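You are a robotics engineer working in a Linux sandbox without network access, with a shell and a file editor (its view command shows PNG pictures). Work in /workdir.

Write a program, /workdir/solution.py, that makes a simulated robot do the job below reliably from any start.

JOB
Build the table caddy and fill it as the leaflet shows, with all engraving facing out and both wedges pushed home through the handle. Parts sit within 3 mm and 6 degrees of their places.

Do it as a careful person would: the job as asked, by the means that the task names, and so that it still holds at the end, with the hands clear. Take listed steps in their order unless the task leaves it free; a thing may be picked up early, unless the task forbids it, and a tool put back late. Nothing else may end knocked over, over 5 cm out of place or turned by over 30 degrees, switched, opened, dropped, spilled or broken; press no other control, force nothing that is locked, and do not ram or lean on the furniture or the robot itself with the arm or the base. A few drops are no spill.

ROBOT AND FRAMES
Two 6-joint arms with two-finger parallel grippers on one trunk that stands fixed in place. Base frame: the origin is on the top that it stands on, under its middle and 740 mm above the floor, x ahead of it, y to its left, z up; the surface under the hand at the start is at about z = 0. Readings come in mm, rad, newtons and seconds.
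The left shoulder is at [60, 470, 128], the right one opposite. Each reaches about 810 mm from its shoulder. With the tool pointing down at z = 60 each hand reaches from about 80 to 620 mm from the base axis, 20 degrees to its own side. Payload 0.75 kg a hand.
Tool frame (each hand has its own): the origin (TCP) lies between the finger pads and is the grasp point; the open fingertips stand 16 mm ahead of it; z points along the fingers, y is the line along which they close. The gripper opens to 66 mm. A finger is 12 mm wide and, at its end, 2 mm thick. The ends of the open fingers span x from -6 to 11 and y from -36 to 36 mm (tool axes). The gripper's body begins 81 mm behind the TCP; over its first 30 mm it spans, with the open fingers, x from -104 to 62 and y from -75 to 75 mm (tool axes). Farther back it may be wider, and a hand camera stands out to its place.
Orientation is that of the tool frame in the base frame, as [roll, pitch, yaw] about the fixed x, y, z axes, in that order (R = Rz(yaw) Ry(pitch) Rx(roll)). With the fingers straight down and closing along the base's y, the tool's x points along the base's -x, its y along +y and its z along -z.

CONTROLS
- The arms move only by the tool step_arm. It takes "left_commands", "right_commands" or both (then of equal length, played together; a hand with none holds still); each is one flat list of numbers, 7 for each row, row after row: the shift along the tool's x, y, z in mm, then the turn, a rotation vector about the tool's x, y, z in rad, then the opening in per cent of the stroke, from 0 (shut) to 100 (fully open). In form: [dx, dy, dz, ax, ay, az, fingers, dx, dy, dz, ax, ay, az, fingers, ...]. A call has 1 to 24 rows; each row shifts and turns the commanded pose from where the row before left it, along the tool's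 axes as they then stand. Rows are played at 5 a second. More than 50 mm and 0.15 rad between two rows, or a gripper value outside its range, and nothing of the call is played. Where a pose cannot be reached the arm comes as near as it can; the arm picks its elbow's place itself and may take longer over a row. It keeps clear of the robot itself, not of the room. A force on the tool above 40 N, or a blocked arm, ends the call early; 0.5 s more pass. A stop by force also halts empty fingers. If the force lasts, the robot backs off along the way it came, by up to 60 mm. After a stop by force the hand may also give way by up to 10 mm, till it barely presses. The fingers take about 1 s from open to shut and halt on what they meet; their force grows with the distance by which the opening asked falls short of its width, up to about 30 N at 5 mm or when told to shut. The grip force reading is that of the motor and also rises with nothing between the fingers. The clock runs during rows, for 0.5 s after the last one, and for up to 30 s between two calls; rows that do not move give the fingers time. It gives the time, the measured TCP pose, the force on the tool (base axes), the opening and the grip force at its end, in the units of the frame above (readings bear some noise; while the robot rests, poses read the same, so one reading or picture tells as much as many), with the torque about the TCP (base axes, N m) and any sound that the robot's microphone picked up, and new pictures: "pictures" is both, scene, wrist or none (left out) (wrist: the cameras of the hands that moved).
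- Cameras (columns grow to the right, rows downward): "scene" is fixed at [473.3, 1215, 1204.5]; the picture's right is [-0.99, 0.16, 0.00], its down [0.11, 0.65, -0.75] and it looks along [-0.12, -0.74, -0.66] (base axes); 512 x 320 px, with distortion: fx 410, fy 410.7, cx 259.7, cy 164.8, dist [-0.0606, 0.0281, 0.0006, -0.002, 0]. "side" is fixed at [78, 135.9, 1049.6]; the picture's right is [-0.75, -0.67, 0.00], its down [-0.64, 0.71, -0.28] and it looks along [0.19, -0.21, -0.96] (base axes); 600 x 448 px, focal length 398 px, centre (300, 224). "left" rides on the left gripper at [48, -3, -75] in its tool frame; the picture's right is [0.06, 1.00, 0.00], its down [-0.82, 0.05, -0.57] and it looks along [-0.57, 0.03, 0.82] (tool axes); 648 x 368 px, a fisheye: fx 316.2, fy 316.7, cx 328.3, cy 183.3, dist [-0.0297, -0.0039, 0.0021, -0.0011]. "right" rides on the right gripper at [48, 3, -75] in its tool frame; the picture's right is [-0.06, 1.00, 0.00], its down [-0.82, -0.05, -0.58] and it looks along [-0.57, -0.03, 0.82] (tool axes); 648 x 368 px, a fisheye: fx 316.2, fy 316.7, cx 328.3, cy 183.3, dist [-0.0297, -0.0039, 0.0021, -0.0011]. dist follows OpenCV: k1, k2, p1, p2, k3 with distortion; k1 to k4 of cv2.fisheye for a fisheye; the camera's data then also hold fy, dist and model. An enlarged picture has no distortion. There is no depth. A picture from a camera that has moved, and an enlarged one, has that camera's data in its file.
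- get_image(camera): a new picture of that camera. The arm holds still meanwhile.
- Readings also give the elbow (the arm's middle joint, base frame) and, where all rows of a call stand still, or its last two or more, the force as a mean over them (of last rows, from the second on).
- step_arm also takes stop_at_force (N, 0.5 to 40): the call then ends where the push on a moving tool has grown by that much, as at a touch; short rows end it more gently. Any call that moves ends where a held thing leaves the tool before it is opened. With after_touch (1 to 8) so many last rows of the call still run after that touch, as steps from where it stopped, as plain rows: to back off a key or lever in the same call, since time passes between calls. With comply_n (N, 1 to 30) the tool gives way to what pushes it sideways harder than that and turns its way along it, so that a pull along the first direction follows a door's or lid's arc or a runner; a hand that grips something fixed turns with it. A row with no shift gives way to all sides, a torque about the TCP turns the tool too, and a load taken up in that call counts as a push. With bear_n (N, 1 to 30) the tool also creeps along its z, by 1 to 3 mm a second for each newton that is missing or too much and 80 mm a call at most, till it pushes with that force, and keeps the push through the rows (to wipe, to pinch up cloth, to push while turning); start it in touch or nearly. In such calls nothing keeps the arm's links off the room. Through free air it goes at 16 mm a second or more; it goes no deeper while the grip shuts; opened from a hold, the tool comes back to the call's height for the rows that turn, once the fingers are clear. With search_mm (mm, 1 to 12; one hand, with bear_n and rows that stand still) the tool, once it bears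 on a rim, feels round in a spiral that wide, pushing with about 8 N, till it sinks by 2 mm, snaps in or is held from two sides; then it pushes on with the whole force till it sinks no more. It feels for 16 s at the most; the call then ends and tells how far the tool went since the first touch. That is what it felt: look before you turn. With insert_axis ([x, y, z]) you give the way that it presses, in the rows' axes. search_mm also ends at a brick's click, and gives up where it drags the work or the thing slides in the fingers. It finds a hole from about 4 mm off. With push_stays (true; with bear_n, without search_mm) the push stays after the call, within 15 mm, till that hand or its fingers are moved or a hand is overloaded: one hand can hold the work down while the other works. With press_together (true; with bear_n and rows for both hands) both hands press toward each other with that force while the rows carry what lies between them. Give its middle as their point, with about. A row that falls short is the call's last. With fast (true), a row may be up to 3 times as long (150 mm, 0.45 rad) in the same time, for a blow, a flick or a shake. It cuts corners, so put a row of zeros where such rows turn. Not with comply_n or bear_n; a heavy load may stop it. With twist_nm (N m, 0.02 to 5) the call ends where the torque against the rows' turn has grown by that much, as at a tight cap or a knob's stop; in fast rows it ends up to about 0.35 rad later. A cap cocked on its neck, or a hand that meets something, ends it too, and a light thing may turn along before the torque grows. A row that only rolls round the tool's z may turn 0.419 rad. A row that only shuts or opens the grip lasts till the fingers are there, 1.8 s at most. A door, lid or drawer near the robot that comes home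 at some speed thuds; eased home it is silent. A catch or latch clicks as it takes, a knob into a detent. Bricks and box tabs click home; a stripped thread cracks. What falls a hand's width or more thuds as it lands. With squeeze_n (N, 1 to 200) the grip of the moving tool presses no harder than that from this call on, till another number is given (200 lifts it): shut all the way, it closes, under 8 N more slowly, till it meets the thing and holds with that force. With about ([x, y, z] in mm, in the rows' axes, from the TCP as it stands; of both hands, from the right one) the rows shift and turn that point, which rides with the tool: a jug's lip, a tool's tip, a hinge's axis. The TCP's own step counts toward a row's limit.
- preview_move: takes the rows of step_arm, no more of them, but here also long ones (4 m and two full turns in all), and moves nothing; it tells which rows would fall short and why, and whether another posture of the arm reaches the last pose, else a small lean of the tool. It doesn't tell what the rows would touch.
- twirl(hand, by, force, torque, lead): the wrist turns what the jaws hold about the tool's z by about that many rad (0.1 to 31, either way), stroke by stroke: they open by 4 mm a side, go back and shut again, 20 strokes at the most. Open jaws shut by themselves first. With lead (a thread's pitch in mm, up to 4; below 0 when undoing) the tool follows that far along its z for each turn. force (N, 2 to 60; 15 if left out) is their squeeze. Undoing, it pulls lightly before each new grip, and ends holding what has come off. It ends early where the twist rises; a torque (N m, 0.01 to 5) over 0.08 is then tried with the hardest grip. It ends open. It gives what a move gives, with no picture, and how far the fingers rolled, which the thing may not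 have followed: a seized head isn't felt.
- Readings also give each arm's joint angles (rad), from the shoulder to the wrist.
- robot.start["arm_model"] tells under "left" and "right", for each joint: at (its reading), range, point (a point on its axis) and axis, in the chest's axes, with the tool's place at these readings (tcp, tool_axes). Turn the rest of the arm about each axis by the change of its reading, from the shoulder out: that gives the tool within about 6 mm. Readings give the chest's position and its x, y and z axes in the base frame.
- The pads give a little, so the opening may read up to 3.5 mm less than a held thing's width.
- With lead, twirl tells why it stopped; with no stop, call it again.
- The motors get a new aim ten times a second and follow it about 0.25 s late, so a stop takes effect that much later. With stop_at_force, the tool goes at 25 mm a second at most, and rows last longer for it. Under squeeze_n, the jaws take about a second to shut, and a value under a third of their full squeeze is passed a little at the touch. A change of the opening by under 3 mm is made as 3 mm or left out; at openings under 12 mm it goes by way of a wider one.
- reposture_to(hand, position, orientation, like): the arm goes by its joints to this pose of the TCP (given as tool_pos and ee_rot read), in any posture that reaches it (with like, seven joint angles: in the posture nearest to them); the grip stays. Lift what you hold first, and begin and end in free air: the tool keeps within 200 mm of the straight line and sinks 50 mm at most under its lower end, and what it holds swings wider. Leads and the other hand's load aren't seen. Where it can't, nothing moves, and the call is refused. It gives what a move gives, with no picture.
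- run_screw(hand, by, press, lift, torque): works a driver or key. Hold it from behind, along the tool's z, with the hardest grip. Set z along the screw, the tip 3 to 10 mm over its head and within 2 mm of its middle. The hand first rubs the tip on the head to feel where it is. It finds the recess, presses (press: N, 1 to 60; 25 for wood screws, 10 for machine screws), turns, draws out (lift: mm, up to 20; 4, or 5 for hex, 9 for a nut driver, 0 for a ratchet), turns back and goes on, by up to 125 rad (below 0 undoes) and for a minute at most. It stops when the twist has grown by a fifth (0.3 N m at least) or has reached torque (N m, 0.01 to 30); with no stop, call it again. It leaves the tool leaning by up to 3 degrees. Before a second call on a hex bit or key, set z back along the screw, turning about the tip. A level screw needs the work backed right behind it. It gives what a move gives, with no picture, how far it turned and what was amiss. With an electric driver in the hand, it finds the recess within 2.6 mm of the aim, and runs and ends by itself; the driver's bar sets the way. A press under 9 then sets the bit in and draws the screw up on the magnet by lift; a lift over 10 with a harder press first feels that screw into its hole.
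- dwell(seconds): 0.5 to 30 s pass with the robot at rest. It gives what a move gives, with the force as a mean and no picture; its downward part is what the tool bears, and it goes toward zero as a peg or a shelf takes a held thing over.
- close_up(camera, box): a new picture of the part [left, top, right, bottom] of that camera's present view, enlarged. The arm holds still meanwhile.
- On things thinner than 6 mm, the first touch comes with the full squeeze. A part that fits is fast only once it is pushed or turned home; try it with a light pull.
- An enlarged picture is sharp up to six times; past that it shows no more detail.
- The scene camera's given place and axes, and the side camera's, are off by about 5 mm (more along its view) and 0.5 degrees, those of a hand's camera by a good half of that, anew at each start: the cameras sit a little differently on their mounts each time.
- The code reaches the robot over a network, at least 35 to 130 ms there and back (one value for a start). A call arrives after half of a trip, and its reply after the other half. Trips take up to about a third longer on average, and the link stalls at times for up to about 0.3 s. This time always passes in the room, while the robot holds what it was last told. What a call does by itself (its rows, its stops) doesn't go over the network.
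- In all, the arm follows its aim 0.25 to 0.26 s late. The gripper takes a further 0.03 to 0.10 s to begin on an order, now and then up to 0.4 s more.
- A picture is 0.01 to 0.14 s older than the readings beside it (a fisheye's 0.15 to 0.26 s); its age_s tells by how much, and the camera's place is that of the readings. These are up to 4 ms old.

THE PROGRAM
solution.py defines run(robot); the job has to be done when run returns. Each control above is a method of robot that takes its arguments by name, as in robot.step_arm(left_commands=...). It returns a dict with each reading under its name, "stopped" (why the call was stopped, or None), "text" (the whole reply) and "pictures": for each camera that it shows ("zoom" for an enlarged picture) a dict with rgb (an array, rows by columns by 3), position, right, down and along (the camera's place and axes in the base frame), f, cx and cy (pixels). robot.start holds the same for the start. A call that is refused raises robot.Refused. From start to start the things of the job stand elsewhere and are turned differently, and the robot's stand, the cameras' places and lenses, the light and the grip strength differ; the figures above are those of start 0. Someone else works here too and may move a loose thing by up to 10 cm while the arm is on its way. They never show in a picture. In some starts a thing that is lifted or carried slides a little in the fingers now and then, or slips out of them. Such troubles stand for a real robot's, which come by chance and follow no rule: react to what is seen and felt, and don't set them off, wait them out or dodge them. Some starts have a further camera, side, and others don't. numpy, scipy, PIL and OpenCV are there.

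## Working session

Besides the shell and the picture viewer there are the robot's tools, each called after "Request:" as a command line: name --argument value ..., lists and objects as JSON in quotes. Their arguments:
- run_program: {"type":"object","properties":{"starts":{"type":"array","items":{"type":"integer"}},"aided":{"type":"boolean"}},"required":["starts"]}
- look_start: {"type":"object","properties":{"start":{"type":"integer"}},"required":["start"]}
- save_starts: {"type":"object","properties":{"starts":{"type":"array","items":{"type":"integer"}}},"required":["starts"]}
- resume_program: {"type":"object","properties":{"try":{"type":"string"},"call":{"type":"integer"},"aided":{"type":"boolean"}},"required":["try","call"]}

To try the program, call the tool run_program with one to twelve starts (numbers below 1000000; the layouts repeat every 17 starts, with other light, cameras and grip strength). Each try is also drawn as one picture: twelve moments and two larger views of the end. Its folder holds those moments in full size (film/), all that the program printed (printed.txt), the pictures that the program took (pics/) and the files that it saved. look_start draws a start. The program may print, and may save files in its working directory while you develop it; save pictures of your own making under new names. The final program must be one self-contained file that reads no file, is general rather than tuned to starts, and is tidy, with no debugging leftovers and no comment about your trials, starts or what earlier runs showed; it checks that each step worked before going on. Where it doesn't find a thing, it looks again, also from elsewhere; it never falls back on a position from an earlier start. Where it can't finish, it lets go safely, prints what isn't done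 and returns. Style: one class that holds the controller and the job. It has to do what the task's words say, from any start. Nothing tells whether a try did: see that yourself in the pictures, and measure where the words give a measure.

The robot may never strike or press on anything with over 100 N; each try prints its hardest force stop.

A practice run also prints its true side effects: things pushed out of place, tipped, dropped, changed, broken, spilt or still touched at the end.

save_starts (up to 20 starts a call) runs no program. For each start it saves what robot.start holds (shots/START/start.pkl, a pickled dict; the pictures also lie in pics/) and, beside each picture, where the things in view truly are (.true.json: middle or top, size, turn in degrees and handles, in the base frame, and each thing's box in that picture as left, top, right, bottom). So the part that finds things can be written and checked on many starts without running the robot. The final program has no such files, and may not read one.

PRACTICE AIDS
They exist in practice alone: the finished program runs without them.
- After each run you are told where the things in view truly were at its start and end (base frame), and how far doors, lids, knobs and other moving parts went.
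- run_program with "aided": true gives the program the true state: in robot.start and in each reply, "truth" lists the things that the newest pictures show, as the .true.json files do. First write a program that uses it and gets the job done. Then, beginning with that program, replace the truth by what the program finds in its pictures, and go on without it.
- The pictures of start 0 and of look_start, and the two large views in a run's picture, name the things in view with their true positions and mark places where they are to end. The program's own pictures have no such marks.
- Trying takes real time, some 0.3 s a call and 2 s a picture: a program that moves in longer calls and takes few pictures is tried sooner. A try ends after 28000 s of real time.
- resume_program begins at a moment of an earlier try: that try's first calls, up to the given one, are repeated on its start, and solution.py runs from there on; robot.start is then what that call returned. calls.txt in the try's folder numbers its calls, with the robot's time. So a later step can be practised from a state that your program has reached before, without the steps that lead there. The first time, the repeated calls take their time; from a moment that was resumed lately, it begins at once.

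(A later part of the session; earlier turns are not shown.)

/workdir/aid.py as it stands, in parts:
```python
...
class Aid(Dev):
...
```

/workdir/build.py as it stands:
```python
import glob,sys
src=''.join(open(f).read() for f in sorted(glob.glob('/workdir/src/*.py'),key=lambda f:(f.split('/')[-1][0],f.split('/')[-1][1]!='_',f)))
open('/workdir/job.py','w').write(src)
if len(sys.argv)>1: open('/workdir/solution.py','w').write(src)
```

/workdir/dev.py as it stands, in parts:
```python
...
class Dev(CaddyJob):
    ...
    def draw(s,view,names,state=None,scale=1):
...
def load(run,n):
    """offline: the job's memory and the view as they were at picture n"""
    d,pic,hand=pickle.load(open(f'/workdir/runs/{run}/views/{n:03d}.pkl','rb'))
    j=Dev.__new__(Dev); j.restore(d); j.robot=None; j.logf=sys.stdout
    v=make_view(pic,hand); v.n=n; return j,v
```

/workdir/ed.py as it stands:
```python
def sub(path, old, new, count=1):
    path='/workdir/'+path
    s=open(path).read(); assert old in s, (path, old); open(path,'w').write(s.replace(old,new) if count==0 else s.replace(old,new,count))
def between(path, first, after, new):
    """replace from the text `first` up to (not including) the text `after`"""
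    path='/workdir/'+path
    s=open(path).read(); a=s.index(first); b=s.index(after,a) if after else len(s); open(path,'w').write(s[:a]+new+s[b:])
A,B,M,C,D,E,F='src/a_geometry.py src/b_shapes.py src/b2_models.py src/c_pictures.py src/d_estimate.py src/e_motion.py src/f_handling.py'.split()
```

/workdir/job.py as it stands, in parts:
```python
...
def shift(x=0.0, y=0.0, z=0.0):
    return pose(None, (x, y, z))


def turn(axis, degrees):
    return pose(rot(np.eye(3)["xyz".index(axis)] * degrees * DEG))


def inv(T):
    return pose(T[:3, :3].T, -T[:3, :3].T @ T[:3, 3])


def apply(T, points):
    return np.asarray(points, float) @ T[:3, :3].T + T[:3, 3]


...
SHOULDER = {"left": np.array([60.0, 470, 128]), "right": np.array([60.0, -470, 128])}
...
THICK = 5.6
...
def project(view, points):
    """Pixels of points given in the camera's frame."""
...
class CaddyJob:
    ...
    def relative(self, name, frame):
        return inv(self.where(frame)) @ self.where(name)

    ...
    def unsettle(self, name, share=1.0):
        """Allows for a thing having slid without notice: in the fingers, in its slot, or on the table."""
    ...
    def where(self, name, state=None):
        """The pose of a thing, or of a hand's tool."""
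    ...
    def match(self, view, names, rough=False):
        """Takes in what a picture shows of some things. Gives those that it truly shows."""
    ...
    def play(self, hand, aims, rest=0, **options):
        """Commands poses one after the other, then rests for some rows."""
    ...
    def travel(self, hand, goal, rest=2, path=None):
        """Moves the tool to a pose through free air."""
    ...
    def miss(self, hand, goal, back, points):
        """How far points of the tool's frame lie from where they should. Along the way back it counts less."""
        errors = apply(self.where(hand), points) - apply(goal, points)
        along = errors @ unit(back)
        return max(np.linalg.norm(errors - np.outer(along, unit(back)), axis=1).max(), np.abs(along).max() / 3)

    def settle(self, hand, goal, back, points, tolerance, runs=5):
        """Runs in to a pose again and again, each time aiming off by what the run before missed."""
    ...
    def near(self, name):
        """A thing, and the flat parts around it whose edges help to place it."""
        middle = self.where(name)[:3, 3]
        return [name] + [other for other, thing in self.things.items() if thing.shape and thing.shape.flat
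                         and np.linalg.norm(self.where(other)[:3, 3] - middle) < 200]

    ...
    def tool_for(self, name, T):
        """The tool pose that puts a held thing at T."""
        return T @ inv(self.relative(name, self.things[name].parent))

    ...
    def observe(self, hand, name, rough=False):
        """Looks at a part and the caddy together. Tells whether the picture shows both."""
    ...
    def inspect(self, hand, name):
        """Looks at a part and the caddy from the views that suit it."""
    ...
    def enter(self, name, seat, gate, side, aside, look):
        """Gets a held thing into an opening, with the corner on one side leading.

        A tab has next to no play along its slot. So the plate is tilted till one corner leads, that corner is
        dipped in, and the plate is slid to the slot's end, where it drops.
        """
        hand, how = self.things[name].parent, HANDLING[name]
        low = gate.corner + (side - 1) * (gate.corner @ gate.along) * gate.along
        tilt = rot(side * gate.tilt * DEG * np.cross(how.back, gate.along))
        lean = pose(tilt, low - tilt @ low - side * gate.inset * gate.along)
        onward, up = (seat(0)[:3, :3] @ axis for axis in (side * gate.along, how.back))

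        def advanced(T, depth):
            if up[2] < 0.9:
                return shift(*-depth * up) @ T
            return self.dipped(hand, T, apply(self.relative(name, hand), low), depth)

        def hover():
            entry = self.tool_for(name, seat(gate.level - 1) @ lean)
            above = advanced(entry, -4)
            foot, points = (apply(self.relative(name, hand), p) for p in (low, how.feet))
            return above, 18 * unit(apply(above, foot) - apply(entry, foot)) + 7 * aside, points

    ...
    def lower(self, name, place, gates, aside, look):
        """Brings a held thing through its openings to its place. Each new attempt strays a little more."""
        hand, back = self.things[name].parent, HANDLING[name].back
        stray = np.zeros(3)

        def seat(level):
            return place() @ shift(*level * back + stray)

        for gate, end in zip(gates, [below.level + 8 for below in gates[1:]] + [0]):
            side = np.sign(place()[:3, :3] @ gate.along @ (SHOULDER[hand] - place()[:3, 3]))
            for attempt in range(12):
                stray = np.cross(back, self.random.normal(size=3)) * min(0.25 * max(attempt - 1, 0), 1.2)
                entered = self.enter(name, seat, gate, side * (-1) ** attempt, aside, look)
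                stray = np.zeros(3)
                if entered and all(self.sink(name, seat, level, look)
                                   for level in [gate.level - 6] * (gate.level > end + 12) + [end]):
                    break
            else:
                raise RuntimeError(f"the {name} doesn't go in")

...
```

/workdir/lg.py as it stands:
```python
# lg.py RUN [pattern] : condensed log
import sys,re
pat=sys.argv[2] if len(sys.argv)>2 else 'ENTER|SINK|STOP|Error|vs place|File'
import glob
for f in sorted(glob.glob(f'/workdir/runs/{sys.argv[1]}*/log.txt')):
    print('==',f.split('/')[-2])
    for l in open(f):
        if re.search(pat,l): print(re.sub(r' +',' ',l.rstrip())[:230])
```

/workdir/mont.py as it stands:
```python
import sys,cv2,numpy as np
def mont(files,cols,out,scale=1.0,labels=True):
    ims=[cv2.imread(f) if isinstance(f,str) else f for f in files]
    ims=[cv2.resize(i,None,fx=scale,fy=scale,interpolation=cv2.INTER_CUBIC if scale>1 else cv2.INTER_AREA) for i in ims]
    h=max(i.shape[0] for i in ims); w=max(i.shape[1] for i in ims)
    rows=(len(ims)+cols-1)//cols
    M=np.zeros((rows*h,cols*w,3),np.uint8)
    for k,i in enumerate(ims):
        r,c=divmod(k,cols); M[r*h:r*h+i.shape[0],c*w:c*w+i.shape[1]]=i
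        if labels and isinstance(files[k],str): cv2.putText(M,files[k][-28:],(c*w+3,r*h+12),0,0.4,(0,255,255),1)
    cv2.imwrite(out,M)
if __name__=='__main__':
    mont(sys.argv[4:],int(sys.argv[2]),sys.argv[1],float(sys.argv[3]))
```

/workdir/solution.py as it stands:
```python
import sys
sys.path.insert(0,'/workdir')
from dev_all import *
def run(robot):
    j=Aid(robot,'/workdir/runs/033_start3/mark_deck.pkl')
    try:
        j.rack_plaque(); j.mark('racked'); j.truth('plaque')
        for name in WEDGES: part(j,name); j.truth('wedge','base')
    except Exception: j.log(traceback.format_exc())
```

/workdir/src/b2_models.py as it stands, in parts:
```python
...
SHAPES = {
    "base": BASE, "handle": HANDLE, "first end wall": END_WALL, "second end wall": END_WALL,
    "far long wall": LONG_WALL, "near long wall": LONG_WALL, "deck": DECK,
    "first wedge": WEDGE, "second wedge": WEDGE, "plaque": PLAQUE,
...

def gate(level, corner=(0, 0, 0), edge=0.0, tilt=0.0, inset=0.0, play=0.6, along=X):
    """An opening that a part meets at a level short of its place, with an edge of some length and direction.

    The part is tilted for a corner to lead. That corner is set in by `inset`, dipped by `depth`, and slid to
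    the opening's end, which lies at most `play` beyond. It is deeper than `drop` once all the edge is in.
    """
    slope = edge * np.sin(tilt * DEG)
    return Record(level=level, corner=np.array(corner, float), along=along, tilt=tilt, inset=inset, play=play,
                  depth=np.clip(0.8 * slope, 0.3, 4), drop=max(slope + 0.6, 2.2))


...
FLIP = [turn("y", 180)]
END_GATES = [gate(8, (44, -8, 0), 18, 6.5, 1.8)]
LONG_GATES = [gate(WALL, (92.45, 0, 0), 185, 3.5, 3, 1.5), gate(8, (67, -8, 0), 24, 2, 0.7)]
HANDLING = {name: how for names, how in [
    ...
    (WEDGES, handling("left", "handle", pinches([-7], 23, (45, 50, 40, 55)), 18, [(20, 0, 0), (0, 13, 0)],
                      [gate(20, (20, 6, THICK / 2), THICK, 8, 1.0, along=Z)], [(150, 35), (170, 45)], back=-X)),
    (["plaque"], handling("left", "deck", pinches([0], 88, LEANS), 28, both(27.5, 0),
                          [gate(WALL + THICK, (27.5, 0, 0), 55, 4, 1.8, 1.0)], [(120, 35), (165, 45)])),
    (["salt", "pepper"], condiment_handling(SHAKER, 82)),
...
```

```bash
cd /workdir && python3 lg.py 034 'ENTER|SINK|STOP|Error:|MARK|truth|vs place|watch|opening' | cut -c1-150
```

```text
== 034_start3
[850] opening 4.4 33.0
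[864] watch right (120, 35, 320) True got 115 42 339
[867] watch right (165, 45, 320) True got 129 48 355
[881] ENTER plaque 16 -0.0 True [-1. 1.6 -6.4 -0.6 1.6 -7.1] F [-0.5, 0.5, 1.6]
[882] SINK plaque 10 True [-0.2 0.2 -2.1 0.1 0.2 -2.6] F [0.6, -0.1, 2.1] base [ 215. 20. -178.]
[885] SINK plaque 0 True [ 0.1 -0.2 1. 0.6 -0.2 0.6] F [1.3, 0.7, 7.6] base [ 215. 20. -178.]
[888] MARK racked call 528
[888] truth menu plaque [355.0, 216.0, 64.0] -90.0 90
[909] opening 4.4 32.8
[910] MARK held_second_wedge call 539
[923] watch right (150, 35, 320) True got 148 34 299
[926] watch right (170, 45, 320) True got 150 45 298
[963] ENTER second wedge 20 8.0 False [-1.5 -0.3 -1.2 -4.7 -0.4 -1.5] F [5.0, -0.5, 2.2]
[987] ENTER second wedge 20 -8.0 False [ 0. -1.3 -0.4 3. -1.1 -0.8] F [-2.8, 5.6, 1.2]
[996] ENTER second wedge 20 8.0 False [-0.7 -0.7 -0.7 -3.6 -1. -0.7] F [0.9, 1.7, 1.8]
[1018] ENTER second wedge 20 -8.0 False [ 0.7 -1.2 -0.6 3.7 -1.3 -0.7] F [-3.0, 4.6, 2.7]
[1042] ENTER second wedge 20 8.0 True [ 0.1 -6.1 -1.2 -2.8 -6.3 -1.5] F [0.1, 5.5, 0.8]
[1046] SINK second wedge 14 True [-0.3 -0. -0.9 -0.3 -0.1 -0.8] F [-3.1, 4.4, 0.5] base [ 212. 19. -178.]
[1050] SINK second wedge 0 True [ 0.3 -0.4 -0.1 0.5 -0.2 -0.4] F [-0.8, 5.4, 0.2] base [ 212. 18. -178.]
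[1054] second wedge vs place [ 0.7 -0.3 0. -0.7 -0.1 0.6]
[1054] MARK second_wedge call 642
[1054] truth caddy base [209.0, 18.0, 5.0] 2.0 0
[1054] truth caddy wedge [186.0, 18.0, 82.0] -88.0 90
[1054] truth caddy wedge [395.0, -152.0, 24.0] -90.0 90
[1079] opening 4.4 33.2
[1081] MARK held_first_wedge call 654
[1093] watch right (150, 35, 320) True got 139 34 323
[1096] watch right (170, 45, 320) True got 140 47 301
[1106] ENTER first wedge 20 8.0 False [-0.2 -1.2 -0.4 -3. -1.6 -0.3] F [1.7, 1.6, 3.3]
[1128] ENTER first wedge 20 -8.0 False [-0.4 -1.1 -0.8 2.5 -1.2 -0.8] F [-2.8, 5.5, 4.8]
[1167] ENTER first wedge 20 8.0 False [-0.5 -0.7 -0.9 -3.8 -1. -1.1] F [5.2, -0.9, 2.2]
[1195] ENTER first wedge 20 -8.0 False [ 0.6 -1.3 -0.8 3.4 -1.4 -0.7] F [-2.1, 4.4, 0.3]
[1202] ENTER first wedge 20 8.0 False [ 0.7 -1.3 -1. -2.1 -1.6 -0.9] F [0.4, 2.5, 1.1]
[1214] ENTER first wedge 20 -8.0 False [ 0.2 -1. -2.1 3.5 -1.2 -2.1] F [-5.9, 6.5, 2.8]
[1241] ENTER first wedge 20 8.0 False [-1.4 0.3 -1.4 -4.7 0.2 -1.5] F [-2.3, 8.2, 0.5]
[1299] ENTER first wedge 20 -8.0 False [ 0.2 -1.2 1.3 3.1 -1.3 1.1] F [-3.8, 6.3, 14.0]
[1329] ENTER first wedge 20 8.0 False [-3. -0.2 -1.1 -6.5 -0.2 -1.5] F [2.8, 8.5, 9.4]
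[1343] ENTER first wedge 20 -8.0 False [-1. -1. -0.4 2.1 -1.2 -0.5] F [-4.1, 7.2, 10.5]
[1402] ENTER first wedge 20 8.0 False [-2.8 -0.4 -1.4 -5.8 -0.2 -1.9] F [2.5, -0.8, 1.8]
[1411] ENTER first wedge 20 -8.0 False [-0.2 -0.8 -0.6 2.8 -1. -0.7] F [-3.8, 7.1, 3.8]
 for name in WEDGES: part(j,name); j.truth('wedge','base')
RuntimeError: the first wedge doesn't go in
```

```bash
cd /workdir && grep -B14 -m2 "ENTER second wedge" runs/034_start3/log.txt | grep fit | sed 's/ long wall//g; s/ end wall//g' | cut -c1-230 | tail -9; cat > zoom.py <<'EOF'
# zoom.py RUN name half x,y,z n... : enlarged crops round a point of a thing, raw and with the fitted edges
import sys
from dev import *
from mont import mont
run,name,half,P=sys.argv[1],sys.argv[2],int(sys.argv[3]),np.array(eval(sys.argv[4]),float); ims=[]
for n in sys.argv[5:]:
    j,v=load(run,int(n)); j.log=lambda *a:None
    names=j.near('base')+[name]; j.unsettle(name,0.07); j.match(v,names,True)
    S=320/(2*half); raw=cv2.resize(v.rgb[...,::-1].clip(0,255).astype(np.uint8),None,fx=S,fy=S,interpolation=cv2.INTER_CUBIC); dr=j.draw(v,names,scale=S)
    p=(project(v,apply(inv(j.where(v.hand+' camera'))@j.where(name),P))+.5)*S
    for im in (raw,dr): ims.append(cv2.getRectSubPix((255*(im/255)**.7).astype(np.uint8),(320,320),tuple(p.tolist())))
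mont(ims,4,'v/a.png',1)
EOF
```

```text
[963] fit 175 right rough {'base': (0.83, 115), 'handle': (1.0, 106), 'deck': (0.95, 269)} 0.21s
[981] fit 176 left  {'second wedge': (1.0, 14), 'deck': (0.99, 151)} 0.11s
[981] fit 177 right  {'base': (0.83, 115), 'handle': (0.65, 107), 'second wedge': (1.0, 9), 'deck': (0.96, 278)} 0.18s
[981] fit 177 right rough {'base': (0.85, 115), 'handle': (0.98, 107), 'second wedge': (1.0, 8), 'deck': (0.96, 273)} 0.39s
[984] fit 178 left  {'handle': (0.95, 9), 'second wedge': (1.0, 14), 'deck': (1.0, 154)} 0.10s
[984] fit 179 right  {'base': (0.82, 115), 'handle': (0.98, 107), 'second wedge': (1.0, 11), 'deck': (0.96, 273)} 0.16s
[987] fit 180 left rough {'handle': (0.96, 11), 'second wedge': (1.0, 14), 'deck': (0.99, 147)} 0.32s
[987] fit 181 right rough {'base': (0.85, 115), 'handle': (0.47, 107), 'deck': (0.96, 274)} 0.34s
[987] fit 181 right rough {'base': (0.83, 115), 'handle': (1.0, 107), 'deck': (0.97, 275)} 0.23s
```

```bash
cd /workdir && python3 zoom.py 034_start3 "second wedge" 70 "(10,10,0)" 178 179 180 181 && python3 - <<'EOF'
import cv2,numpy as np
a=cv2.imread('/workdir/v/a.png'); ims=[cv2.imread(f'/workdir/runs/034_start3/views/{n}.jpg') for n in (178,179)]
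b=np.hstack([cv2.resize(i,(400,400)) for i in ims]); cv2.imwrite('/workdir/v/a.png',np.vstack([a,np.pad(b,((0,0),(0,a.shape[1]-800),(0,0)))]))
EOF
```

```text
(no output)
```

View /workdir/v/a.png

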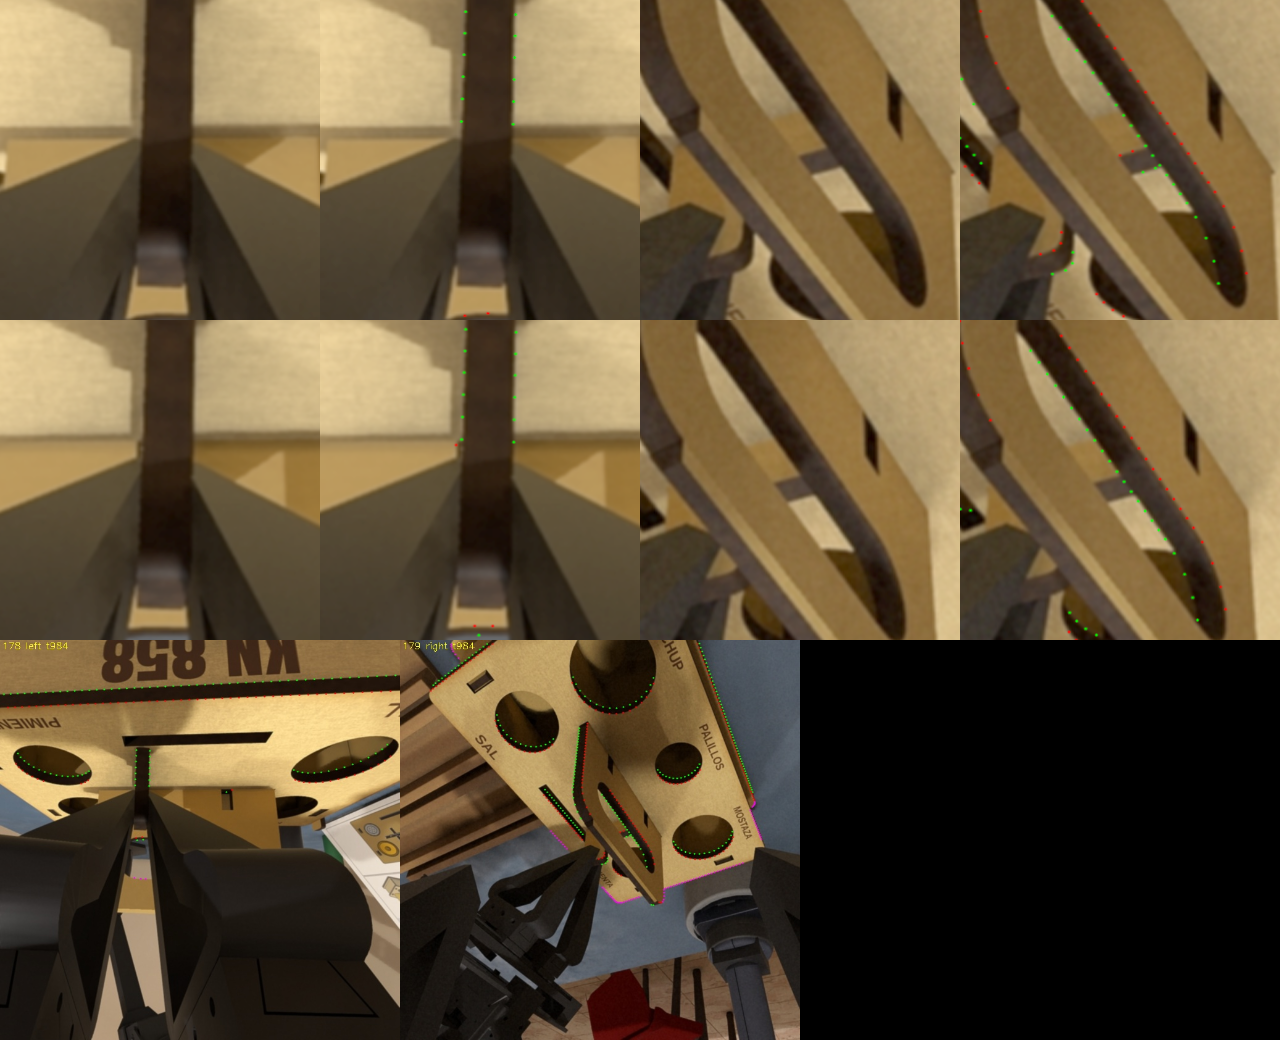

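```bash
cd /workdir && sed -n '1,2p;40,41p' runs/034_start3/calls.txt; cat > exp5.py <<'EOF'
import sys
sys.path.insert(0,'/workdir')
from dev_all import *
def run(robot):
    j=Aid(robot,'/workdir/runs/034_start3/mark_held_second_wedge.pkl')
    try: body(j)
    except Exception: j.log(traceback.format_exc())
def body(j):
    n='second wedge'; h='left'; tip=np.array([20,6,0.])
    def seat(level): return j.seat(n)@shift(-level)
    def look(t=False):
        for l in (n,'base') if t else (): j.unsettle(l,0.35 if l=='base' else .1)
        j.observe('right',n,t)
    def st(tag):
        p=apply(inv(seat(20))@j.where(n),tip)-tip
        j.log('EXP',tag,'in %.1f up %.1f lat %.2f'%tuple(p),'F',j.reply['left_wrist_force'],'base',xyz(j.where('base'))[[0,1,5]].round(1))
    j.travel(h,j.tool_for(n,shift(z=15)@seat(45))); j.inspect('right',n)
    R=seat(0)[:3,:3]
    for yaw,lat,up in [(0,0,.4),(0,.3,.4),(0,-.3,.4),(0,.6,.4),(0,-.6,.4),(0,0,.4),(0,1,.4),(0,-1,.4),(0,0,.4),(14,-1,.4),(-14,1,.4),(14,-1,.4),(-14,1,.4)]:
        lean=shift(0,up,lat)@shift(*tip)@turn('y',yaw)@shift(*-tip)
        hv=lambda:(j.tool_for(n,seat(23)@lean),-14*R[:,0]+9*Z,apply(j.relative(n,h),[tip]))
        for _ in range(3):
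            j.settle(h,*hv(),0.45,6); look()
            if j.miss(h,*hv())<0.6: break
        st(f'hover {yaw} {lat}')
        for d in (3,2):
            j.play(h,[shift(*R[:,0]*d*s)@j.aim[h] for s in (.5,1)],1)
        st('  dip')
        if yaw:
            for k in range(4):
                j.play(h,[shift(*R[:,2]*np.sign(yaw)*s)@j.aim[h] for s in (1,2)],1); st('  sweep')
        j.play(h,[shift(*R[:,0]*4*s)@j.aim[h] for s in (.5,1)],1)
        look(True); st('  RESULT')
        j.play(h,[shift(*-R[:,0]*14*s)@j.aim[h] for s in (.3,.6,1)],1); look(True)
EOF
cp exp5.py solution.py
```

```text
1 2.4 s step_arm
2 6.8 s step_arm
40 84.8 s reposture_to
41 88.8 s step_arm
```

Request:
resume_program --try "034_start3" --call 539 --aided true

```text
start 3: the program ran to its end; ended at 1360 s after 311 calls; force stops 0; side effects: tc wedge0 is still touched; picture: runs/035_start3/film.png
truly, at the start (base frame, mm): caddy base middle [194.0, -79.0, 5.0], turned -29.0 degrees; caddy end wall middle [190.0, 195.0, 40.0], turned -90.0 degrees; engraved caddy wall middle [300.0, 195.0, 37.0], turned -90.0 degrees; caddy end wall middle [245.0, 195.0, 40.0], turned -90.0 degrees; engraved caddy wall middle [355.0, 195.0, 37.0], turned -90.0 degrees; caddy handle middle [410.0, 195.0, 75.0], turned -90.0 degrees; ketchup bottle middle [201.0, -594.0, 73.0], turned -132.0 degrees; mustard bottle middle [383.0, -552.0, 73.0], turned 131.0 degrees; salt shaker middle [566.0, -514.0, 44.0], turned 27.0 degrees; pepper shaker middle [414.0, -239.0, 44.0], turned 66.0 degrees; toothpick dispenser middle [531.0, -310.0, 44.0], turned -9.0 degrees; caddy deck middle [265.0, -340.0, 23.0], turned -90.0 degrees; caddy wedge middle [395.0, -87.0, 24.0], turned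 -90.0 degrees; caddy wedge middle [395.0, -152.0, 24.0], turned -90.0 degrees; menu plaque middle [395.0, 0.0, 64.0], turned -90.0 degrees; folded orange t-shirt middle [279.0, 833.0, 52.0], turned -90.0 degrees
truly, at the end (base frame, mm): caddy base middle [212.0, 6.0, 5.0], turned 8.0 degrees; caddy end wall middle [307.0, 19.0, 34.0], turned -82.0 degrees; engraved caddy wall middle [219.0, -49.0, 31.0], turned 8.0 degrees; caddy end wall middle [117.0, -8.0, 34.0], turned -82.0 degrees; engraved caddy wall middle [204.0, 61.0, 31.0], turned -172.0 degrees; caddy handle middle [212.0, 6.0, 69.0], turned 8.0 degrees; ketchup bottle middle [201.0, -594.0, 73.0], turned -132.0 degrees; mustard bottle middle [383.0, -552.0, 73.0], turned 131.0 degrees; salt shaker middle [566.0, -514.0, 44.0], turned 27.0 degrees; pepper shaker middle [414.0, -239.0, 44.0], turned 66.0 degrees; toothpick dispenser middle [531.0, -310.0, 44.0], turned -9.0 degrees; caddy deck middle [212.0, 5.0, 63.0], turned -172.0 degrees; caddy wedge middle [194.0, 31.0, 83.0], turned -97.0 degrees; caddy wedge middle [395.0, -152.0, 24.0], turned -90.0 degrees; menu plaque middle [355.0, 215.0, 64.0], turned -90.0 degrees; caddy leaflet middle [559.0, -31.0, 133.0], turned -89.0 degrees
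```

```bash
cd /workdir && python3 lg.py 035 'EXP|Error' | cut -c1-110 | sed 's/EXP //'
```

```text
== 035_start3
[956] hover 0 0 in -3.5 up -0.3 lat 0.04 F [-0.3, 4.1, 3.0] base [ 215.1 20.4 -178.1]
[959] dip in 2.0 up 0.1 lat -0.68 F [-1.4, 6.2, 2.3] base [ 215.1 20.4 -178.1]
[960] RESULT in 5.9 up -0.6 lat -0.15 F [-1.6, 4.2, 1.3] base [ 215.2 20.4 -178.1]
[978] hover 0 0.3 in -4.0 up -0.3 lat 0.68 F [-0.6, 4.9, 3.4] base [ 214.9 20.7 -178.1]
[981] dip in 0.9 up 0.5 lat -0.09 F [-1.9, 5.1, 3.0] base [ 214.9 20.7 -178.1]
[982] RESULT in 4.6 up -0.4 lat 0.11 F [-1.0, 5.7, 2.9] base [ 214.7 20.6 -178.1]
[1000] hover 0 -0.3 in -3.5 up -0.5 lat 0.01 F [0.1, 5.4, 2.2] base [ 214.7 20.9 -178.1]
[1003] dip in 1.9 up 0.1 lat -0.51 F [-1.0, 5.5, 2.8] base [ 214.7 20.9 -178.1]
[1004] RESULT in 5.8 up -0.5 lat -0.38 F [-0.7, 5.3, 2.6] base [ 214.5 20.2 -178.2]
[1019] hover 0 0.6 in -3.6 up -0.5 lat 0.58 F [-0.7, 3.7, 2.5] base [ 214.7 20.7 -178.1]
[1022] dip in 2.1 up 0.2 lat -0.29 F [-1.4, 4.8, 1.9] base [ 214.7 20.7 -178.1]
[1023] RESULT in 4.1 up -0.7 lat -0.02 F [-0.9, 5.6, 2.0] base [ 214.6 20.4 -178.1]
[1050] hover 0 -0.6 in -2.5 up -0.4 lat -0.42 F [-1.7, 4.6, 1.1] base [ 214.7 21. -178. ]
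[1053] dip in 1.8 up 0.7 lat -1.60 F [-1.6, 8.3, 1.9] base [ 214.7 21. -178. ]
[1054] RESULT in -0.3 up -0.5 lat -1.97 F [-1.9, 8.5, 3.3] base [ 214.4 17.7 -176.6]
[1076] hover 0 0 in -3.6 up -0.5 lat -0.22 F [-1.9, 4.0, -0.1] base [ 213.9 17.6 -176.5]
[1078] dip in 2.2 up 0.6 lat 0.16 F [-0.8, 5.0, -1.1] base [ 213.9 17.6 -176.5]
[1080] RESULT in 5.4 up -0.4 lat 0.06 F [-1.1, 5.1, -0.4] base [ 214. 17.6 -176.5]
[1101] hover 0 1 in -3.7 up -0.0 lat 1.09 F [-0.6, 4.4, 0.3] base [ 214.1 18. -176.5]
[1103] dip in 2.2 up 0.6 lat 0.99 F [-0.5, 5.6, 0.9] base [ 214.1 18. -176.5]
[1105] RESULT in 5.8 up -0.5 lat 0.42 F [-1.0, 4.5, 0.2] base [ 214. 17.9 -176.4]
[1124] hover 0 -1 in -3.7 up 1.1 lat -0.99 F [-2.4, 8.3, 14.6] base [ 214.4 17.6 -176.5]
[1127] dip in 1.4 up 1.7 lat -1.76 F [-2.3, 9.6, 14.5] base [ 214.4 17.6 -176.5]
[1128] RESULT in -0.2 up 0.1 lat -1.41 F [-2.1, 15.2, 15.8] base [ 214.7 15.6 -175.9]
[1171] hover 0 0 in -4.3 up -2.2 lat 1.31 F [-1.1, 7.0, 12.9] base [ 214.8 15.2 -175.9]
[1174] dip in 1.1 up -1.7 lat 0.35 F [-1.7, 8.6, 12.3] base [ 214.8 15.2 -175.9]
[1176] RESULT in 3.2 up -2.6 lat 0.18 F [-1.1, 9.2, 11.3] base [ 214.7 15.1 -175.8]
[1219] hover 14 -1 in -3.4 up -0.9 lat -0.97 F [-0.1, 4.7, 0.7] base [ 214.3 15.1 -175.7]
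[1222] dip in 2.3 up 1.0 lat -1.12 F [0.1, 5.5, -0.1] base [ 214.3 15.1 -175.7]
[1224] sweep in 2.3 up 1.0 lat -1.00 F [-0.9, 2.9, 0.1] base [ 214.3 15.1 -175.7]
[1225] sweep in 2.6 up 1.0 lat -0.94 F [-0.3, 4.5, 2.1] base [ 214.3 15.1 -175.7]
[1226] sweep in 2.6 up 1.2 lat -0.39 F [1.0, 1.8, 1.3] base [ 214.3 15.1 -175.7]
[1227] sweep in 2.8 up 1.1 lat 1.05 F [2.3, 1.4, 2.3] base [ 214.3 15.1 -175.7]
[1228] RESULT in 0.8 up -1.1 lat 0.99 F [1.1, 8.5, 2.1] base [ 213.3 13.5 -174.9]
[1261] hover -14 1 in -3.7 up -0.4 lat 1.04 F [-1.0, 3.9, 0.9] base [ 213.5 13.4 -175. ]
[1264] dip in 2.2 up 0.8 lat 1.30 F [-2.3, 5.6, -0.5] base [ 213.5 13.4 -175. ]
[1265] sweep in 2.7 up 0.2 lat 1.39 F [-2.7, 6.9, 0.7] base [ 213.5 13.4 -175. ]
[1267] sweep in 2.8 up 0.1 lat 1.49 F [-2.6, 6.1, 0.9] base [ 213.5 13.4 -175. ]
[1268] sweep in 2.7 up -0.3 lat 0.77 F [-3.3, 6.6, 0.8] base [ 213.5 13.4 -175. ]
[1269] sweep in 2.5 up -0.3 lat -1.22 F [-4.4, 5.3, 0.7] base [ 213.5 13.4 -175. ]
[1270] RESULT in 0.4 up -2.0 lat -0.82 F [-4.2, 7.9, 0.7] base [ 214.3 10.4 -173.8]
[1301] hover 14 -1 in -4.1 up 0.4 lat -1.11 F [-0.3, 4.6, 1.1] base [ 214.2 10.8 -173.8]
[1304] dip in 1.6 up 1.1 lat 0.51 F [-0.3, 5.4, 0.0] base [ 214.2 10.8 -173.8]
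[1305] sweep in 2.0 up 1.3 lat 1.07 F [0.0, 3.7, 0.6] base [ 214.2 10.8 -173.8]
[1306] sweep in 2.2 up 1.0 lat 2.63 F [0.8, 5.2, 0.0] base [ 214.2 10.8 -173.8]
[1307] sweep in 2.2 up 1.2 lat 3.22 F [0.3, 5.6, 0.8] base [ 214.2 10.8 -173.8]
[1308] sweep in 2.1 up 1.0 lat 4.05 F [1.3, 3.8, 0.4] base [ 214.2 10.8 -173.8]
[1309] RESULT in 0.5 up -0.7 lat 4.08 F [0.4, 7.6, 0.6] base [ 213.6 9.5 -173.1]
[1348] hover -14 1 in -3.0 up -0.3 lat 0.62 F [-1.4, 4.9, 1.0] base [ 213.9 9.5 -173. ]
[1351] dip in 2.4 up 0.3 lat 0.76 F [-1.4, 6.4, -0.4] base [ 213.9 9.5 -173. ]
[1352] sweep in 2.6 up -0.1 lat 0.97 F [-1.9, 7.5, 0.9] base [ 213.9 9.5 -173. ]
[1353] sweep in 2.8 up -0.3 lat 1.02 F [-2.4, 7.3, 1.1] base [ 213.9 9.5 -173. ]
[1354] sweep in 2.6 up -0.6 lat 0.85 F [-3.6, 6.8, -0.1] base [ 213.9 9.5 -173. ]
[1356] sweep in 2.9 up -1.2 lat -0.93 F [-2.9, 5.5, 0.7] base [ 213.9 9.5 -173. ]
[1357] RESULT in 0.1 up -2.4 lat -0.84 F [-3.2, 7.0, 1.2] base [ 215. 6.2 -171.8]
```

```bash
cd /workdir && python3 - <<'EOF'
from ed import *
sub(M,'[gate(20, (20, 6, THICK / 2), THICK, 8, 1.0, along=Z)], [(150, 35), (170, 45)], back=-X)),','[gate(20)], [(175, 45), (150, 35)], back=-X)),')
sub(M,'inset=0.0, play=0.6, along=X):','inset=0.0, play=0.6):')
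sub(M,'corner=np.array(corner, float), along=along, tilt','corner=np.array([*corner, 0.0]), tilt')
sub(M,'corner=(0, 0, 0)','corner=(0, 0)')
sub(M,'with an edge of some length and direction.','with an edge of some length.')
sub(M,'(44, -8, 0), 18','(44, -8), 18'); sub(M,'(92.45, 0, 0), 185','(92.45, 0), 185'); sub(M,'gate(8, (67, -8, 0),','gate(8, (67, -8),',0); sub(M,'(27.5, 0, 0), 55','(27.5, 0), 55')
between(F,'        low = gate.corner +','        def advanced','''        low = gate.corner * [side, 1, 1]
        lean = shift(-side * gate.inset) @ shift(*low) @ turn("z", -side * gate.tilt) @ shift(*-low)
        onward, up = (seat(0)[:3, :3] @ axis for axis in (side * X, how.back))

''')
sub(F,'entry = self.tool_for(name, seat(gate.level - 1) @ lean)','entry = self.tool_for(name, shift(*0.3 * aside) @ seat(gate.level - 1) @ lean)')
sub(F,'''        for gate, end in zip(gates, [below.level + 8 for below in gates[1:]] + [0]):
            side = np.sign(place()[:3, :3] @ gate.along @ (SHOULDER[hand] - place()[:3, 3]))
''','''        side = 1 if place()[:3, 0] @ (SHOULDER[hand] - place()[:3, 3]) > 0 else -1
        for gate, end in zip(gates, [below.level + 8 for below in gates[1:]] + [0]):
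''')
EOF
python3 build.py; cp dev_all.py solution.py
```

```text
(no output)
```

Request:
run_program --starts '[0,3,12]' --aided true

```text
start 0: the program ran to its end; ended at 885 s after 529 calls; force stops 0; side effects: tc side1 is still touched; picture: runs/036_start0/film.png
truly, at the start (base frame, mm): caddy base middle [244.0, -34.0, 5.0], turned 148.0 degrees; caddy end wall middle [240.0, 245.0, 40.0], turned -90.0 degrees; engraved caddy wall middle [350.0, 245.0, 37.0], turned -90.0 degrees; caddy end wall middle [295.0, 245.0, 40.0], turned -90.0 degrees; engraved caddy wall middle [405.0, 245.0, 37.0], turned -90.0 degrees; caddy handle middle [460.0, 245.0, 75.0], turned -90.0 degrees; ketchup bottle middle [156.0, -211.0, 73.0], turned -103.0 degrees; mustard bottle middle [430.0, -214.0, 73.0], turned -83.0 degrees; salt shaker middle [242.0, -450.0, 44.0], turned 36.0 degrees; pepper shaker middle [558.0, -278.0, 44.0], turned 161.0 degrees; toothpick dispenser middle [518.0, -362.0, 44.0], turned -139.0 degrees; caddy deck middle [315.0, -290.0, 23.0], turned -90.0 degrees; caddy wedge middle [445.0, -102.0, 24.0], turned -90.0 degrees; menu plaque middle [445.0, 50.0, 64.0], turned -90.0 degrees; caddy leaflet middle [600.0, 28.0, 133.0], turned -91.0 degrees
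truly, at the end (base frame, mm): caddy base middle [222.0, -14.0, 5.0], turned -166.0 degrees; caddy end wall middle [317.0, 10.0, 34.0], turned -76.0 degrees; engraved caddy wall middle [350.0, 245.0, 37.0], turned -90.0 degrees; caddy end wall middle [129.0, -38.0, 34.0], turned -76.0 degrees; engraved caddy wall middle [209.0, 44.0, 40.0], turned -166.0 degrees; caddy handle middle [222.0, -14.0, 69.0], turned 14.0 degrees; ketchup bottle middle [156.0, -211.0, 73.0], turned -103.0 degrees; mustard bottle middle [430.0, -214.0, 73.0], turned -83.0 degrees; salt shaker middle [242.0, -450.0, 44.0], turned 36.0 degrees; pepper shaker middle [558.0, -278.0, 44.0], turned 161.0 degrees; toothpick dispenser middle [518.0, -362.0, 44.0], turned -139.0 degrees; caddy deck middle [315.0, -290.0, 23.0], turned -90.0 degrees; caddy wedge middle [445.0, -37.0, 24.0], turned -90.0 degrees; caddy wedge middle [445.0, -102.0, 24.0], turned -90.0 degrees; menu plaque middle [445.0, 50.0, 64.0], turned -90.0 degrees; caddy leaflet middle [600.0, 28.0, 133.0], turned -91.0 degrees

start 3: the program ran to its end; ended at 1174 s after 687 calls; force stops 0; side effects: tc picks is still touched; picture: runs/036_start3/film.png
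truly, at the start (base frame, mm): caddy base middle [194.0, -79.0, 5.0], turned -29.0 degrees; caddy end wall middle [190.0, 195.0, 40.0], turned -90.0 degrees; engraved caddy wall middle [300.0, 195.0, 37.0], turned -90.0 degrees; caddy end wall middle [245.0, 195.0, 40.0], turned -90.0 degrees; engraved caddy wall middle [355.0, 195.0, 37.0], turned -90.0 degrees; caddy handle middle [410.0, 195.0, 75.0], turned -90.0 degrees; ketchup bottle middle [201.0, -594.0, 73.0], turned -132.0 degrees; mustard bottle middle [383.0, -552.0, 73.0], turned 131.0 degrees; salt shaker middle [566.0, -514.0, 44.0], turned 27.0 degrees; pepper shaker middle [414.0, -239.0, 44.0], turned 66.0 degrees; toothpick dispenser middle [531.0, -310.0, 44.0], turned -9.0 degrees; caddy deck middle [265.0, -340.0, 23.0], turned -90.0 degrees; caddy wedge middle [395.0, -87.0, 24.0], turned -90.0 degrees; caddy wedge middle [395.0, -152.0, 24.0], turned -90.0 degrees; menu plaque middle [395.0, 0.0, 64.0], turned -90.0 degrees; folded orange t-shirt middle [279.0, 833.0, 52.0], turned -90.0 degrees
truly, at the end (base frame, mm): caddy base middle [220.0, 16.0, 5.0], turned -2.0 degrees; caddy end wall middle [316.0, 11.0, 34.0], turned -92.0 degrees; engraved caddy wall middle [217.0, -40.0, 31.0], turned -2.0 degrees; caddy end wall middle [124.0, 20.0, 34.0], turned -92.0 degrees; engraved caddy wall middle [222.0, 72.0, 31.0], turned 177.0 degrees; caddy handle middle [220.0, 16.0, 69.0], turned -2.0 degrees; ketchup bottle middle [201.0, -594.0, 73.0], turned -132.0 degrees; mustard bottle middle [383.0, -552.0, 73.0], turned 131.0 degrees; salt shaker middle [286.0, 41.0, 55.0], turned 65.0 degrees; pepper shaker middle [157.0, 47.0, 55.0], turned 164.0 degrees; toothpick dispenser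 middle [219.0, -19.0, 127.0], turned 48.0 degrees; caddy deck middle [220.0, 15.0, 63.0], turned 177.0 degrees; caddy wedge middle [196.0, 18.0, 82.0], turned -93.0 degrees; caddy wedge middle [244.0, 15.0, 82.0], turned -93.0 degrees; menu plaque middle [355.0, 217.0, 64.0], turned -90.0 degrees; caddy leaflet middle [559.0, -26.0, 133.0], turned -90.0 degrees

start 12: the program ran to its end; ended at 2076 s after 1173 calls; force stops 0; side effects: none; picture: runs/036_start12/film.png
truly, at the start (base frame, mm): caddy base middle [254.0, 2.0, 5.0], turned -44.0 degrees; caddy end wall middle [240.0, 245.0, 40.0], turned -90.0 degrees; engraved caddy wall middle [350.0, 245.0, 37.0], turned -90.0 degrees; caddy end wall middle [295.0, 245.0, 40.0], turned -90.0 degrees; engraved caddy wall middle [405.0, 245.0, 37.0], turned -90.0 degrees; caddy handle middle [460.0, 245.0, 75.0], turned -90.0 degrees; ketchup bottle middle [508.0, -182.0, 73.0], turned 167.0 degrees; mustard bottle middle [509.0, -412.0, 73.0], turned 89.0 degrees; salt shaker middle [284.0, -519.0, 44.0], turned 131.0 degrees; pepper shaker middle [395.0, -448.0, 44.0], turned -107.0 degrees; toothpick dispenser middle [493.0, -262.0, 44.0], turned 155.0 degrees; caddy deck middle [315.0, -290.0, 23.0], turned -90.0 degrees; caddy wedge middle [445.0, -37.0, 24.0], turned -90.0 degrees; caddy wedge middle [445.0, -102.0, 24.0], turned -90.0 degrees; menu plaque middle [445.0, 50.0, 64.0], turned -90.0 degrees; caddy leaflet middle [608.0, 91.0, 133.0], turned -87.0 degrees
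truly, at the end (base frame, mm): caddy base middle [219.0, 17.0, 5.0], turned 8.0 degrees; caddy end wall middle [314.0, 31.0, 34.0], turned -82.0 degrees; engraved caddy wall middle [227.0, -39.0, 31.0], turned 8.0 degrees; caddy end wall middle [124.0, 3.0, 34.0], turned -82.0 degrees; engraved caddy wall middle [211.0, 72.0, 31.0], turned -172.0 degrees; caddy handle middle [219.0, 17.0, 69.0], turned 8.0 degrees; ketchup bottle middle [288.0, -1.0, 84.0], turned -61.0 degrees; mustard bottle middle [158.0, -20.0, 84.0], turned 158.0 degrees; salt shaker middle [281.0, 55.0, 55.0], turned 26.0 degrees; pepper shaker middle [150.0, 36.0, 55.0], turned 20.0 degrees; toothpick dispenser middle [223.0, -35.0, 79.0], turned 179.0 degrees; caddy deck middle [219.0, 17.0, 63.0], turned -172.0 degrees; caddy wedge middle [195.0, 15.0, 82.0], turned -81.0 degrees; caddy wedge middle [242.0, 25.0, 82.0], turned -78.0 degrees; menu plaque middle [213.0, 63.0, 67.0], turned -172.0 degrees; caddy leaflet middle [608.0, 91.0, 133.0], turned -87.0 degrees
```

```bash
cd /workdir && cat > sm.py <<'EOF'
# sm.py RUNNO : one line per part: attempts (E/e = entered or not, S/s = sank or not), time, errors
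import sys,re,glob
for f in sorted(glob.glob(f'/workdir/runs/{sys.argv[1]}*/log.txt'),key=lambda f:int(re.findall(r'start(\d+)',f)[0])):
    out=[]; cur=None; last=''
    for l in open(f):
        m=re.match(r'\[(\d+)\] (ENTER|SINK) (.*?) [\d.]+ (?:-?[\d.]+ )?(True|False)',l)
        if m:
            if m[3]!=cur: cur=m[3]; out.append(' '+''.join(w[:3].capitalize() for w in cur.split()[:2])+':')
            c=m[2][0]; out.append(c if m[4]=='True' else c.lower())
        if re.match(r'\w*Error',l) or re.search(r'\] (STOP|NOTE)',l): out.append(' <'+l.strip()[:150]+'>')
        if l[0]=='[': last=l.split(']')[0][1:]
    print(f.split('/')[-2],last+'s',''.join(out))
EOF
python3 sm.py 036
```

```text
036_start0 884s  Han:ES FirEnd:eES SecEnd:ES NeaLon:ESSeeeeeeeeeeee <RuntimeError: the near long wall doesn't go in>
036_start3 1172s  Han:eeeES FirEnd:ES SecEnd:ES NeaLon:ESSES FarLon:ESSES Dec:ESS Pla:ESS SecWed:ESS FirWed:ESS Sal:ESS Pep:ESS <RuntimeError: the toothpicks isn't seen in the hand>
036_start12 2076s  Han:ES FirEnd:ES SecEnd:ES NeaLon:ESSeeeES FarLon:ESSES Dec:ESS Pla:ESS SecWed:ESS FirWed:eeeESS Sal:ESS Pep:ESS Too:ESsESseeeeEsESsESS Ket:ESS Mus:ESS Pla:ESS
```

```bash
cd /workdir
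python3 lg.py 036_start0 'ENTER near|SINK near' | cut -c1-140; python3 lg.py 036_start12 'ENTER (near|tooth|first w)|SINK tooth|tooth.*vs place|GRASP tooth' | cut -c1-150; python3 lg.py 036_start3 'ENTER handle' | cut -c1-140
```

```text
== 036_start0
[448] ENTER near long wall 50.0 3.5 True [-3.3 2.1 -1.1 -3.1 2.6 -8.7] F [1.0, -0.5, 2.1]
[452] SINK near long wall 44.0 True [-3.5 3.1 -6.4 -3.5 2.6 -6.6] F [-2.4, 5.2, -0.2] base [ 233. 14. -180.]
[457] SINK near long wall 16 True [-1.8 -1.3 0.4 -1.8 -1.7 -0.6] F [0.6, -0.5, 2.0] base [ 234. 15. -180.]
[501] ENTER near long wall 8 2 False [-1.8 3.8 1.3 -1.7 3.1 -0.3] F [6.0, -1.0, 6.1]
[546] ENTER near long wall 8 -2 False [ 1.8 -0.3 0.6 1.8 2. 0.3] F [-6.3, 5.8, 3.8]
[558] ENTER near long wall 8 2 False [-1.5 2. 1.4 -1.3 0. -0.2] F [7.3, -3.6, 5.5]
[606] ENTER near long wall 8 -2 False [ 1.3 -0.2 0.6 1.3 1.3 -0.2] F [-8.5, 6.0, 4.6]
[646] ENTER near long wall 8 2 False [-1.5 4. 1.1 -1.4 2.8 0.2] F [5.5, 1.4, 5.0]
[701] ENTER near long wall 8 -2 False [ 2.6 -0. 0.6 2.3 2.9 -0.6] F [-5.4, 3.3, 9.1]
[721] ENTER near long wall 8 2 False [-3.4 0.2 0.1 -3.3 -0.5 -0.4] F [5.2, -0.1, 9.1]
[766] ENTER near long wall 8 -2 False [ 2.1 -0.7 1.1 1.8 2. 1.1] F [-5.6, 5.0, 6.0]
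[805] ENTER near long wall 8 2 False [-3.1 2.8 0.5 -3.4 4.4 -0.4] F [1.7, 3.7, 5.4]
[829] ENTER near long wall 8 -2 False [ 0.6 0.8 -0.4 0.2 2.9 -0.7] F [0.3, 0.3, 8.2]
[872] ENTER near long wall 8 2 False [-10.1 0.6 -0. -10.4 2. -0.9] F [1.4, 2.4, 6.5]
[884] ENTER near long wall 8 -2 False [ 1.7 1.2 -0.4 1.4 2.5 -0.6] F [-6.1, 4.9, 7.4]
== 036_start12
[402] ENTER near long wall 50.0 3.5 True [-2.4 2.2 -1. -2.2 2.2 -8. ] F [0.7, 0.3, 1.5]
[452] ENTER near long wall 8 2 False [ 0.3 2.6 1.6 0.3 2.2 -0.7] F [5.4, -5.0, 5.2]
[502] ENTER near long wall 8 -2 False [ 0.8 -0.5 -0.9 0.6 2.9 2.1] F [-6.4, 3.5, 7.0]
[536] ENTER near long wall 8 2 False [-0.4 0.8 1.4 -0.3 -0.4 -1.6] F [4.2, -3.5, 5.4]
[581] ENTER near long wall 8 -2 True [-0.7 -0.4 -3. -0.7 0.2 2. ] F [-2.3, 3.1, -0.4]
[1048] ENTER first wedge 20 -0.0 False [ 1.3 0.2 -1.3 0.9 0.4 -1.7] F [-2.7, 12.6, 7.2]
[1096] ENTER first wedge 20 0.0 False [ 1.1 0.6 -0.9 0.7 0.8 -1.3] F [-3.0, 8.7, 1.1]
[1106] ENTER first wedge 20 -0.0 False [ 1.8 0.4 -1.1 0.9 0.5 -1.4] F [-2.4, 8.6, 1.3]
[1117] ENTER first wedge 20 0.0 True [ 0.4 -4.3 -1. 0.4 -4.3 -1. ] F [-1.6, 5.2, 0.1]
[1358] GRASP toothpicks 4.7 q [ 24. 19. 94. 6. 52. -19.] [ 68. 15. 98. 6. 52. -20.] z [ 0.21 0.18 -0.96] [ 0.03 0.27 -0.96] 1.1s
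[1440] ENTER toothpicks 55.6 0.0 True [ 0.2 -1.2 -2.7] F [-0.7, -1.0, 1.4]
[1443] SINK toothpicks 49.6 True [ 0.4 -0.8 1.4] F [-1.0, 0.3, 4.2] base [ 218. -3. -175.]
[1447] SINK toothpicks 0 False [ 0.1 -1.9 53.3] F [0.2, 2.2, 10.3] base [ 218. -3. -175.]
[1473] ENTER toothpicks 55.6 -0.0 True [-0.6 -1.8 -2.1] F [0.1, 0.4, 1.9]
[1478] SINK toothpicks 49.6 True [-0.1 -0.9 0.6] F [0.3, 0.8, 2.3] base [ 218. -3. -175.]
[1491] SINK toothpicks 0 False [1.4 0.5 5.7] F [-2.0, -2.7, 12.8] base [ 218. -3. -175.]
[1532] ENTER toothpicks 55.6 0.0 False [1. 0.9 0.5] F [-2.7, -7.2, 14.5]
[1567] ENTER toothpicks 55.6 -0.0 False [ 0.5 -1.9 -0.5] F [-2.8, -6.1, 8.9]
[1595] ENTER toothpicks 55.6 0.0 False [ 1.4 -3. -1.3] F [-1.1, 0.5, 5.5]
[1621] ENTER toothpicks 55.6 -0.0 False [ 1.7 -1.7 -1.1] F [-0.8, -2.9, 6.3]
[1662] ENTER toothpicks 55.6 0.0 True [ 0.4 -2.1 -2. ] F [-3.3, -6.0, 7.6]
[1670] SINK toothpicks 49.6 False [1. 2. 4.5] F [-2.6, -2.0, 9.7] base [ 218. -2. -176.]
[1709] ENTER toothpicks 55.6 -0.0 True [ 2. -1.2 -5.2] F [-2.7, -7.3, 15.3]
[1714] SINK toothpicks 49.6 True [ 3.8 -0.6 -1.4] F [0.1, -2.0, 6.3] base [ 218. -1. -176.]
[1719] SINK toothpicks 0 False [ 4.5 -0.4 45.3] F [-2.5, -7.4, 15.1] base [ 218. -1. -176.]
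[1759] ENTER toothpicks 55.6 0.0 True [ 0.2 -10.9 -15. ] F [-2.7, -5.1, 6.1]
[1766] SINK toothpicks 49.6 True [ 0.9 -16. -17.1] F [-2.7, -10.7, 0.8] base [ 220. 6. -176.]
[1779] SINK toothpicks 0 True [ 2.9 -24.3 0.2] F [-2.1, -8.8, 6.7] base [ 222. 18. -172.]
[1788] toothpicks vs place [ 0. 0. -0. 0. 0. 0.]
== 036_start3
[163] ENTER handle 8 6.5 False [-0.2 2.9 12.1 0.2 -1.1 -0. ] F [4.6, 0.9, 9.7]
[204] ENTER handle 8 -6.5 False [ 0.9 -0.1 -1.2 1.7 2.3 11.7] F [-8.2, 6.4, 8.2]
[240] ENTER handle 8 6.5 False [-1.7 0.6 6.1 -1.6 -2.6 0.2] F [5.5, 0.9, 11.1]
[260] ENTER handle 8 -6.5 True [-1. -0.5 -5.6 -0.3 -0.6 8.7] F [-3.1, 6.7, -1.7]
```

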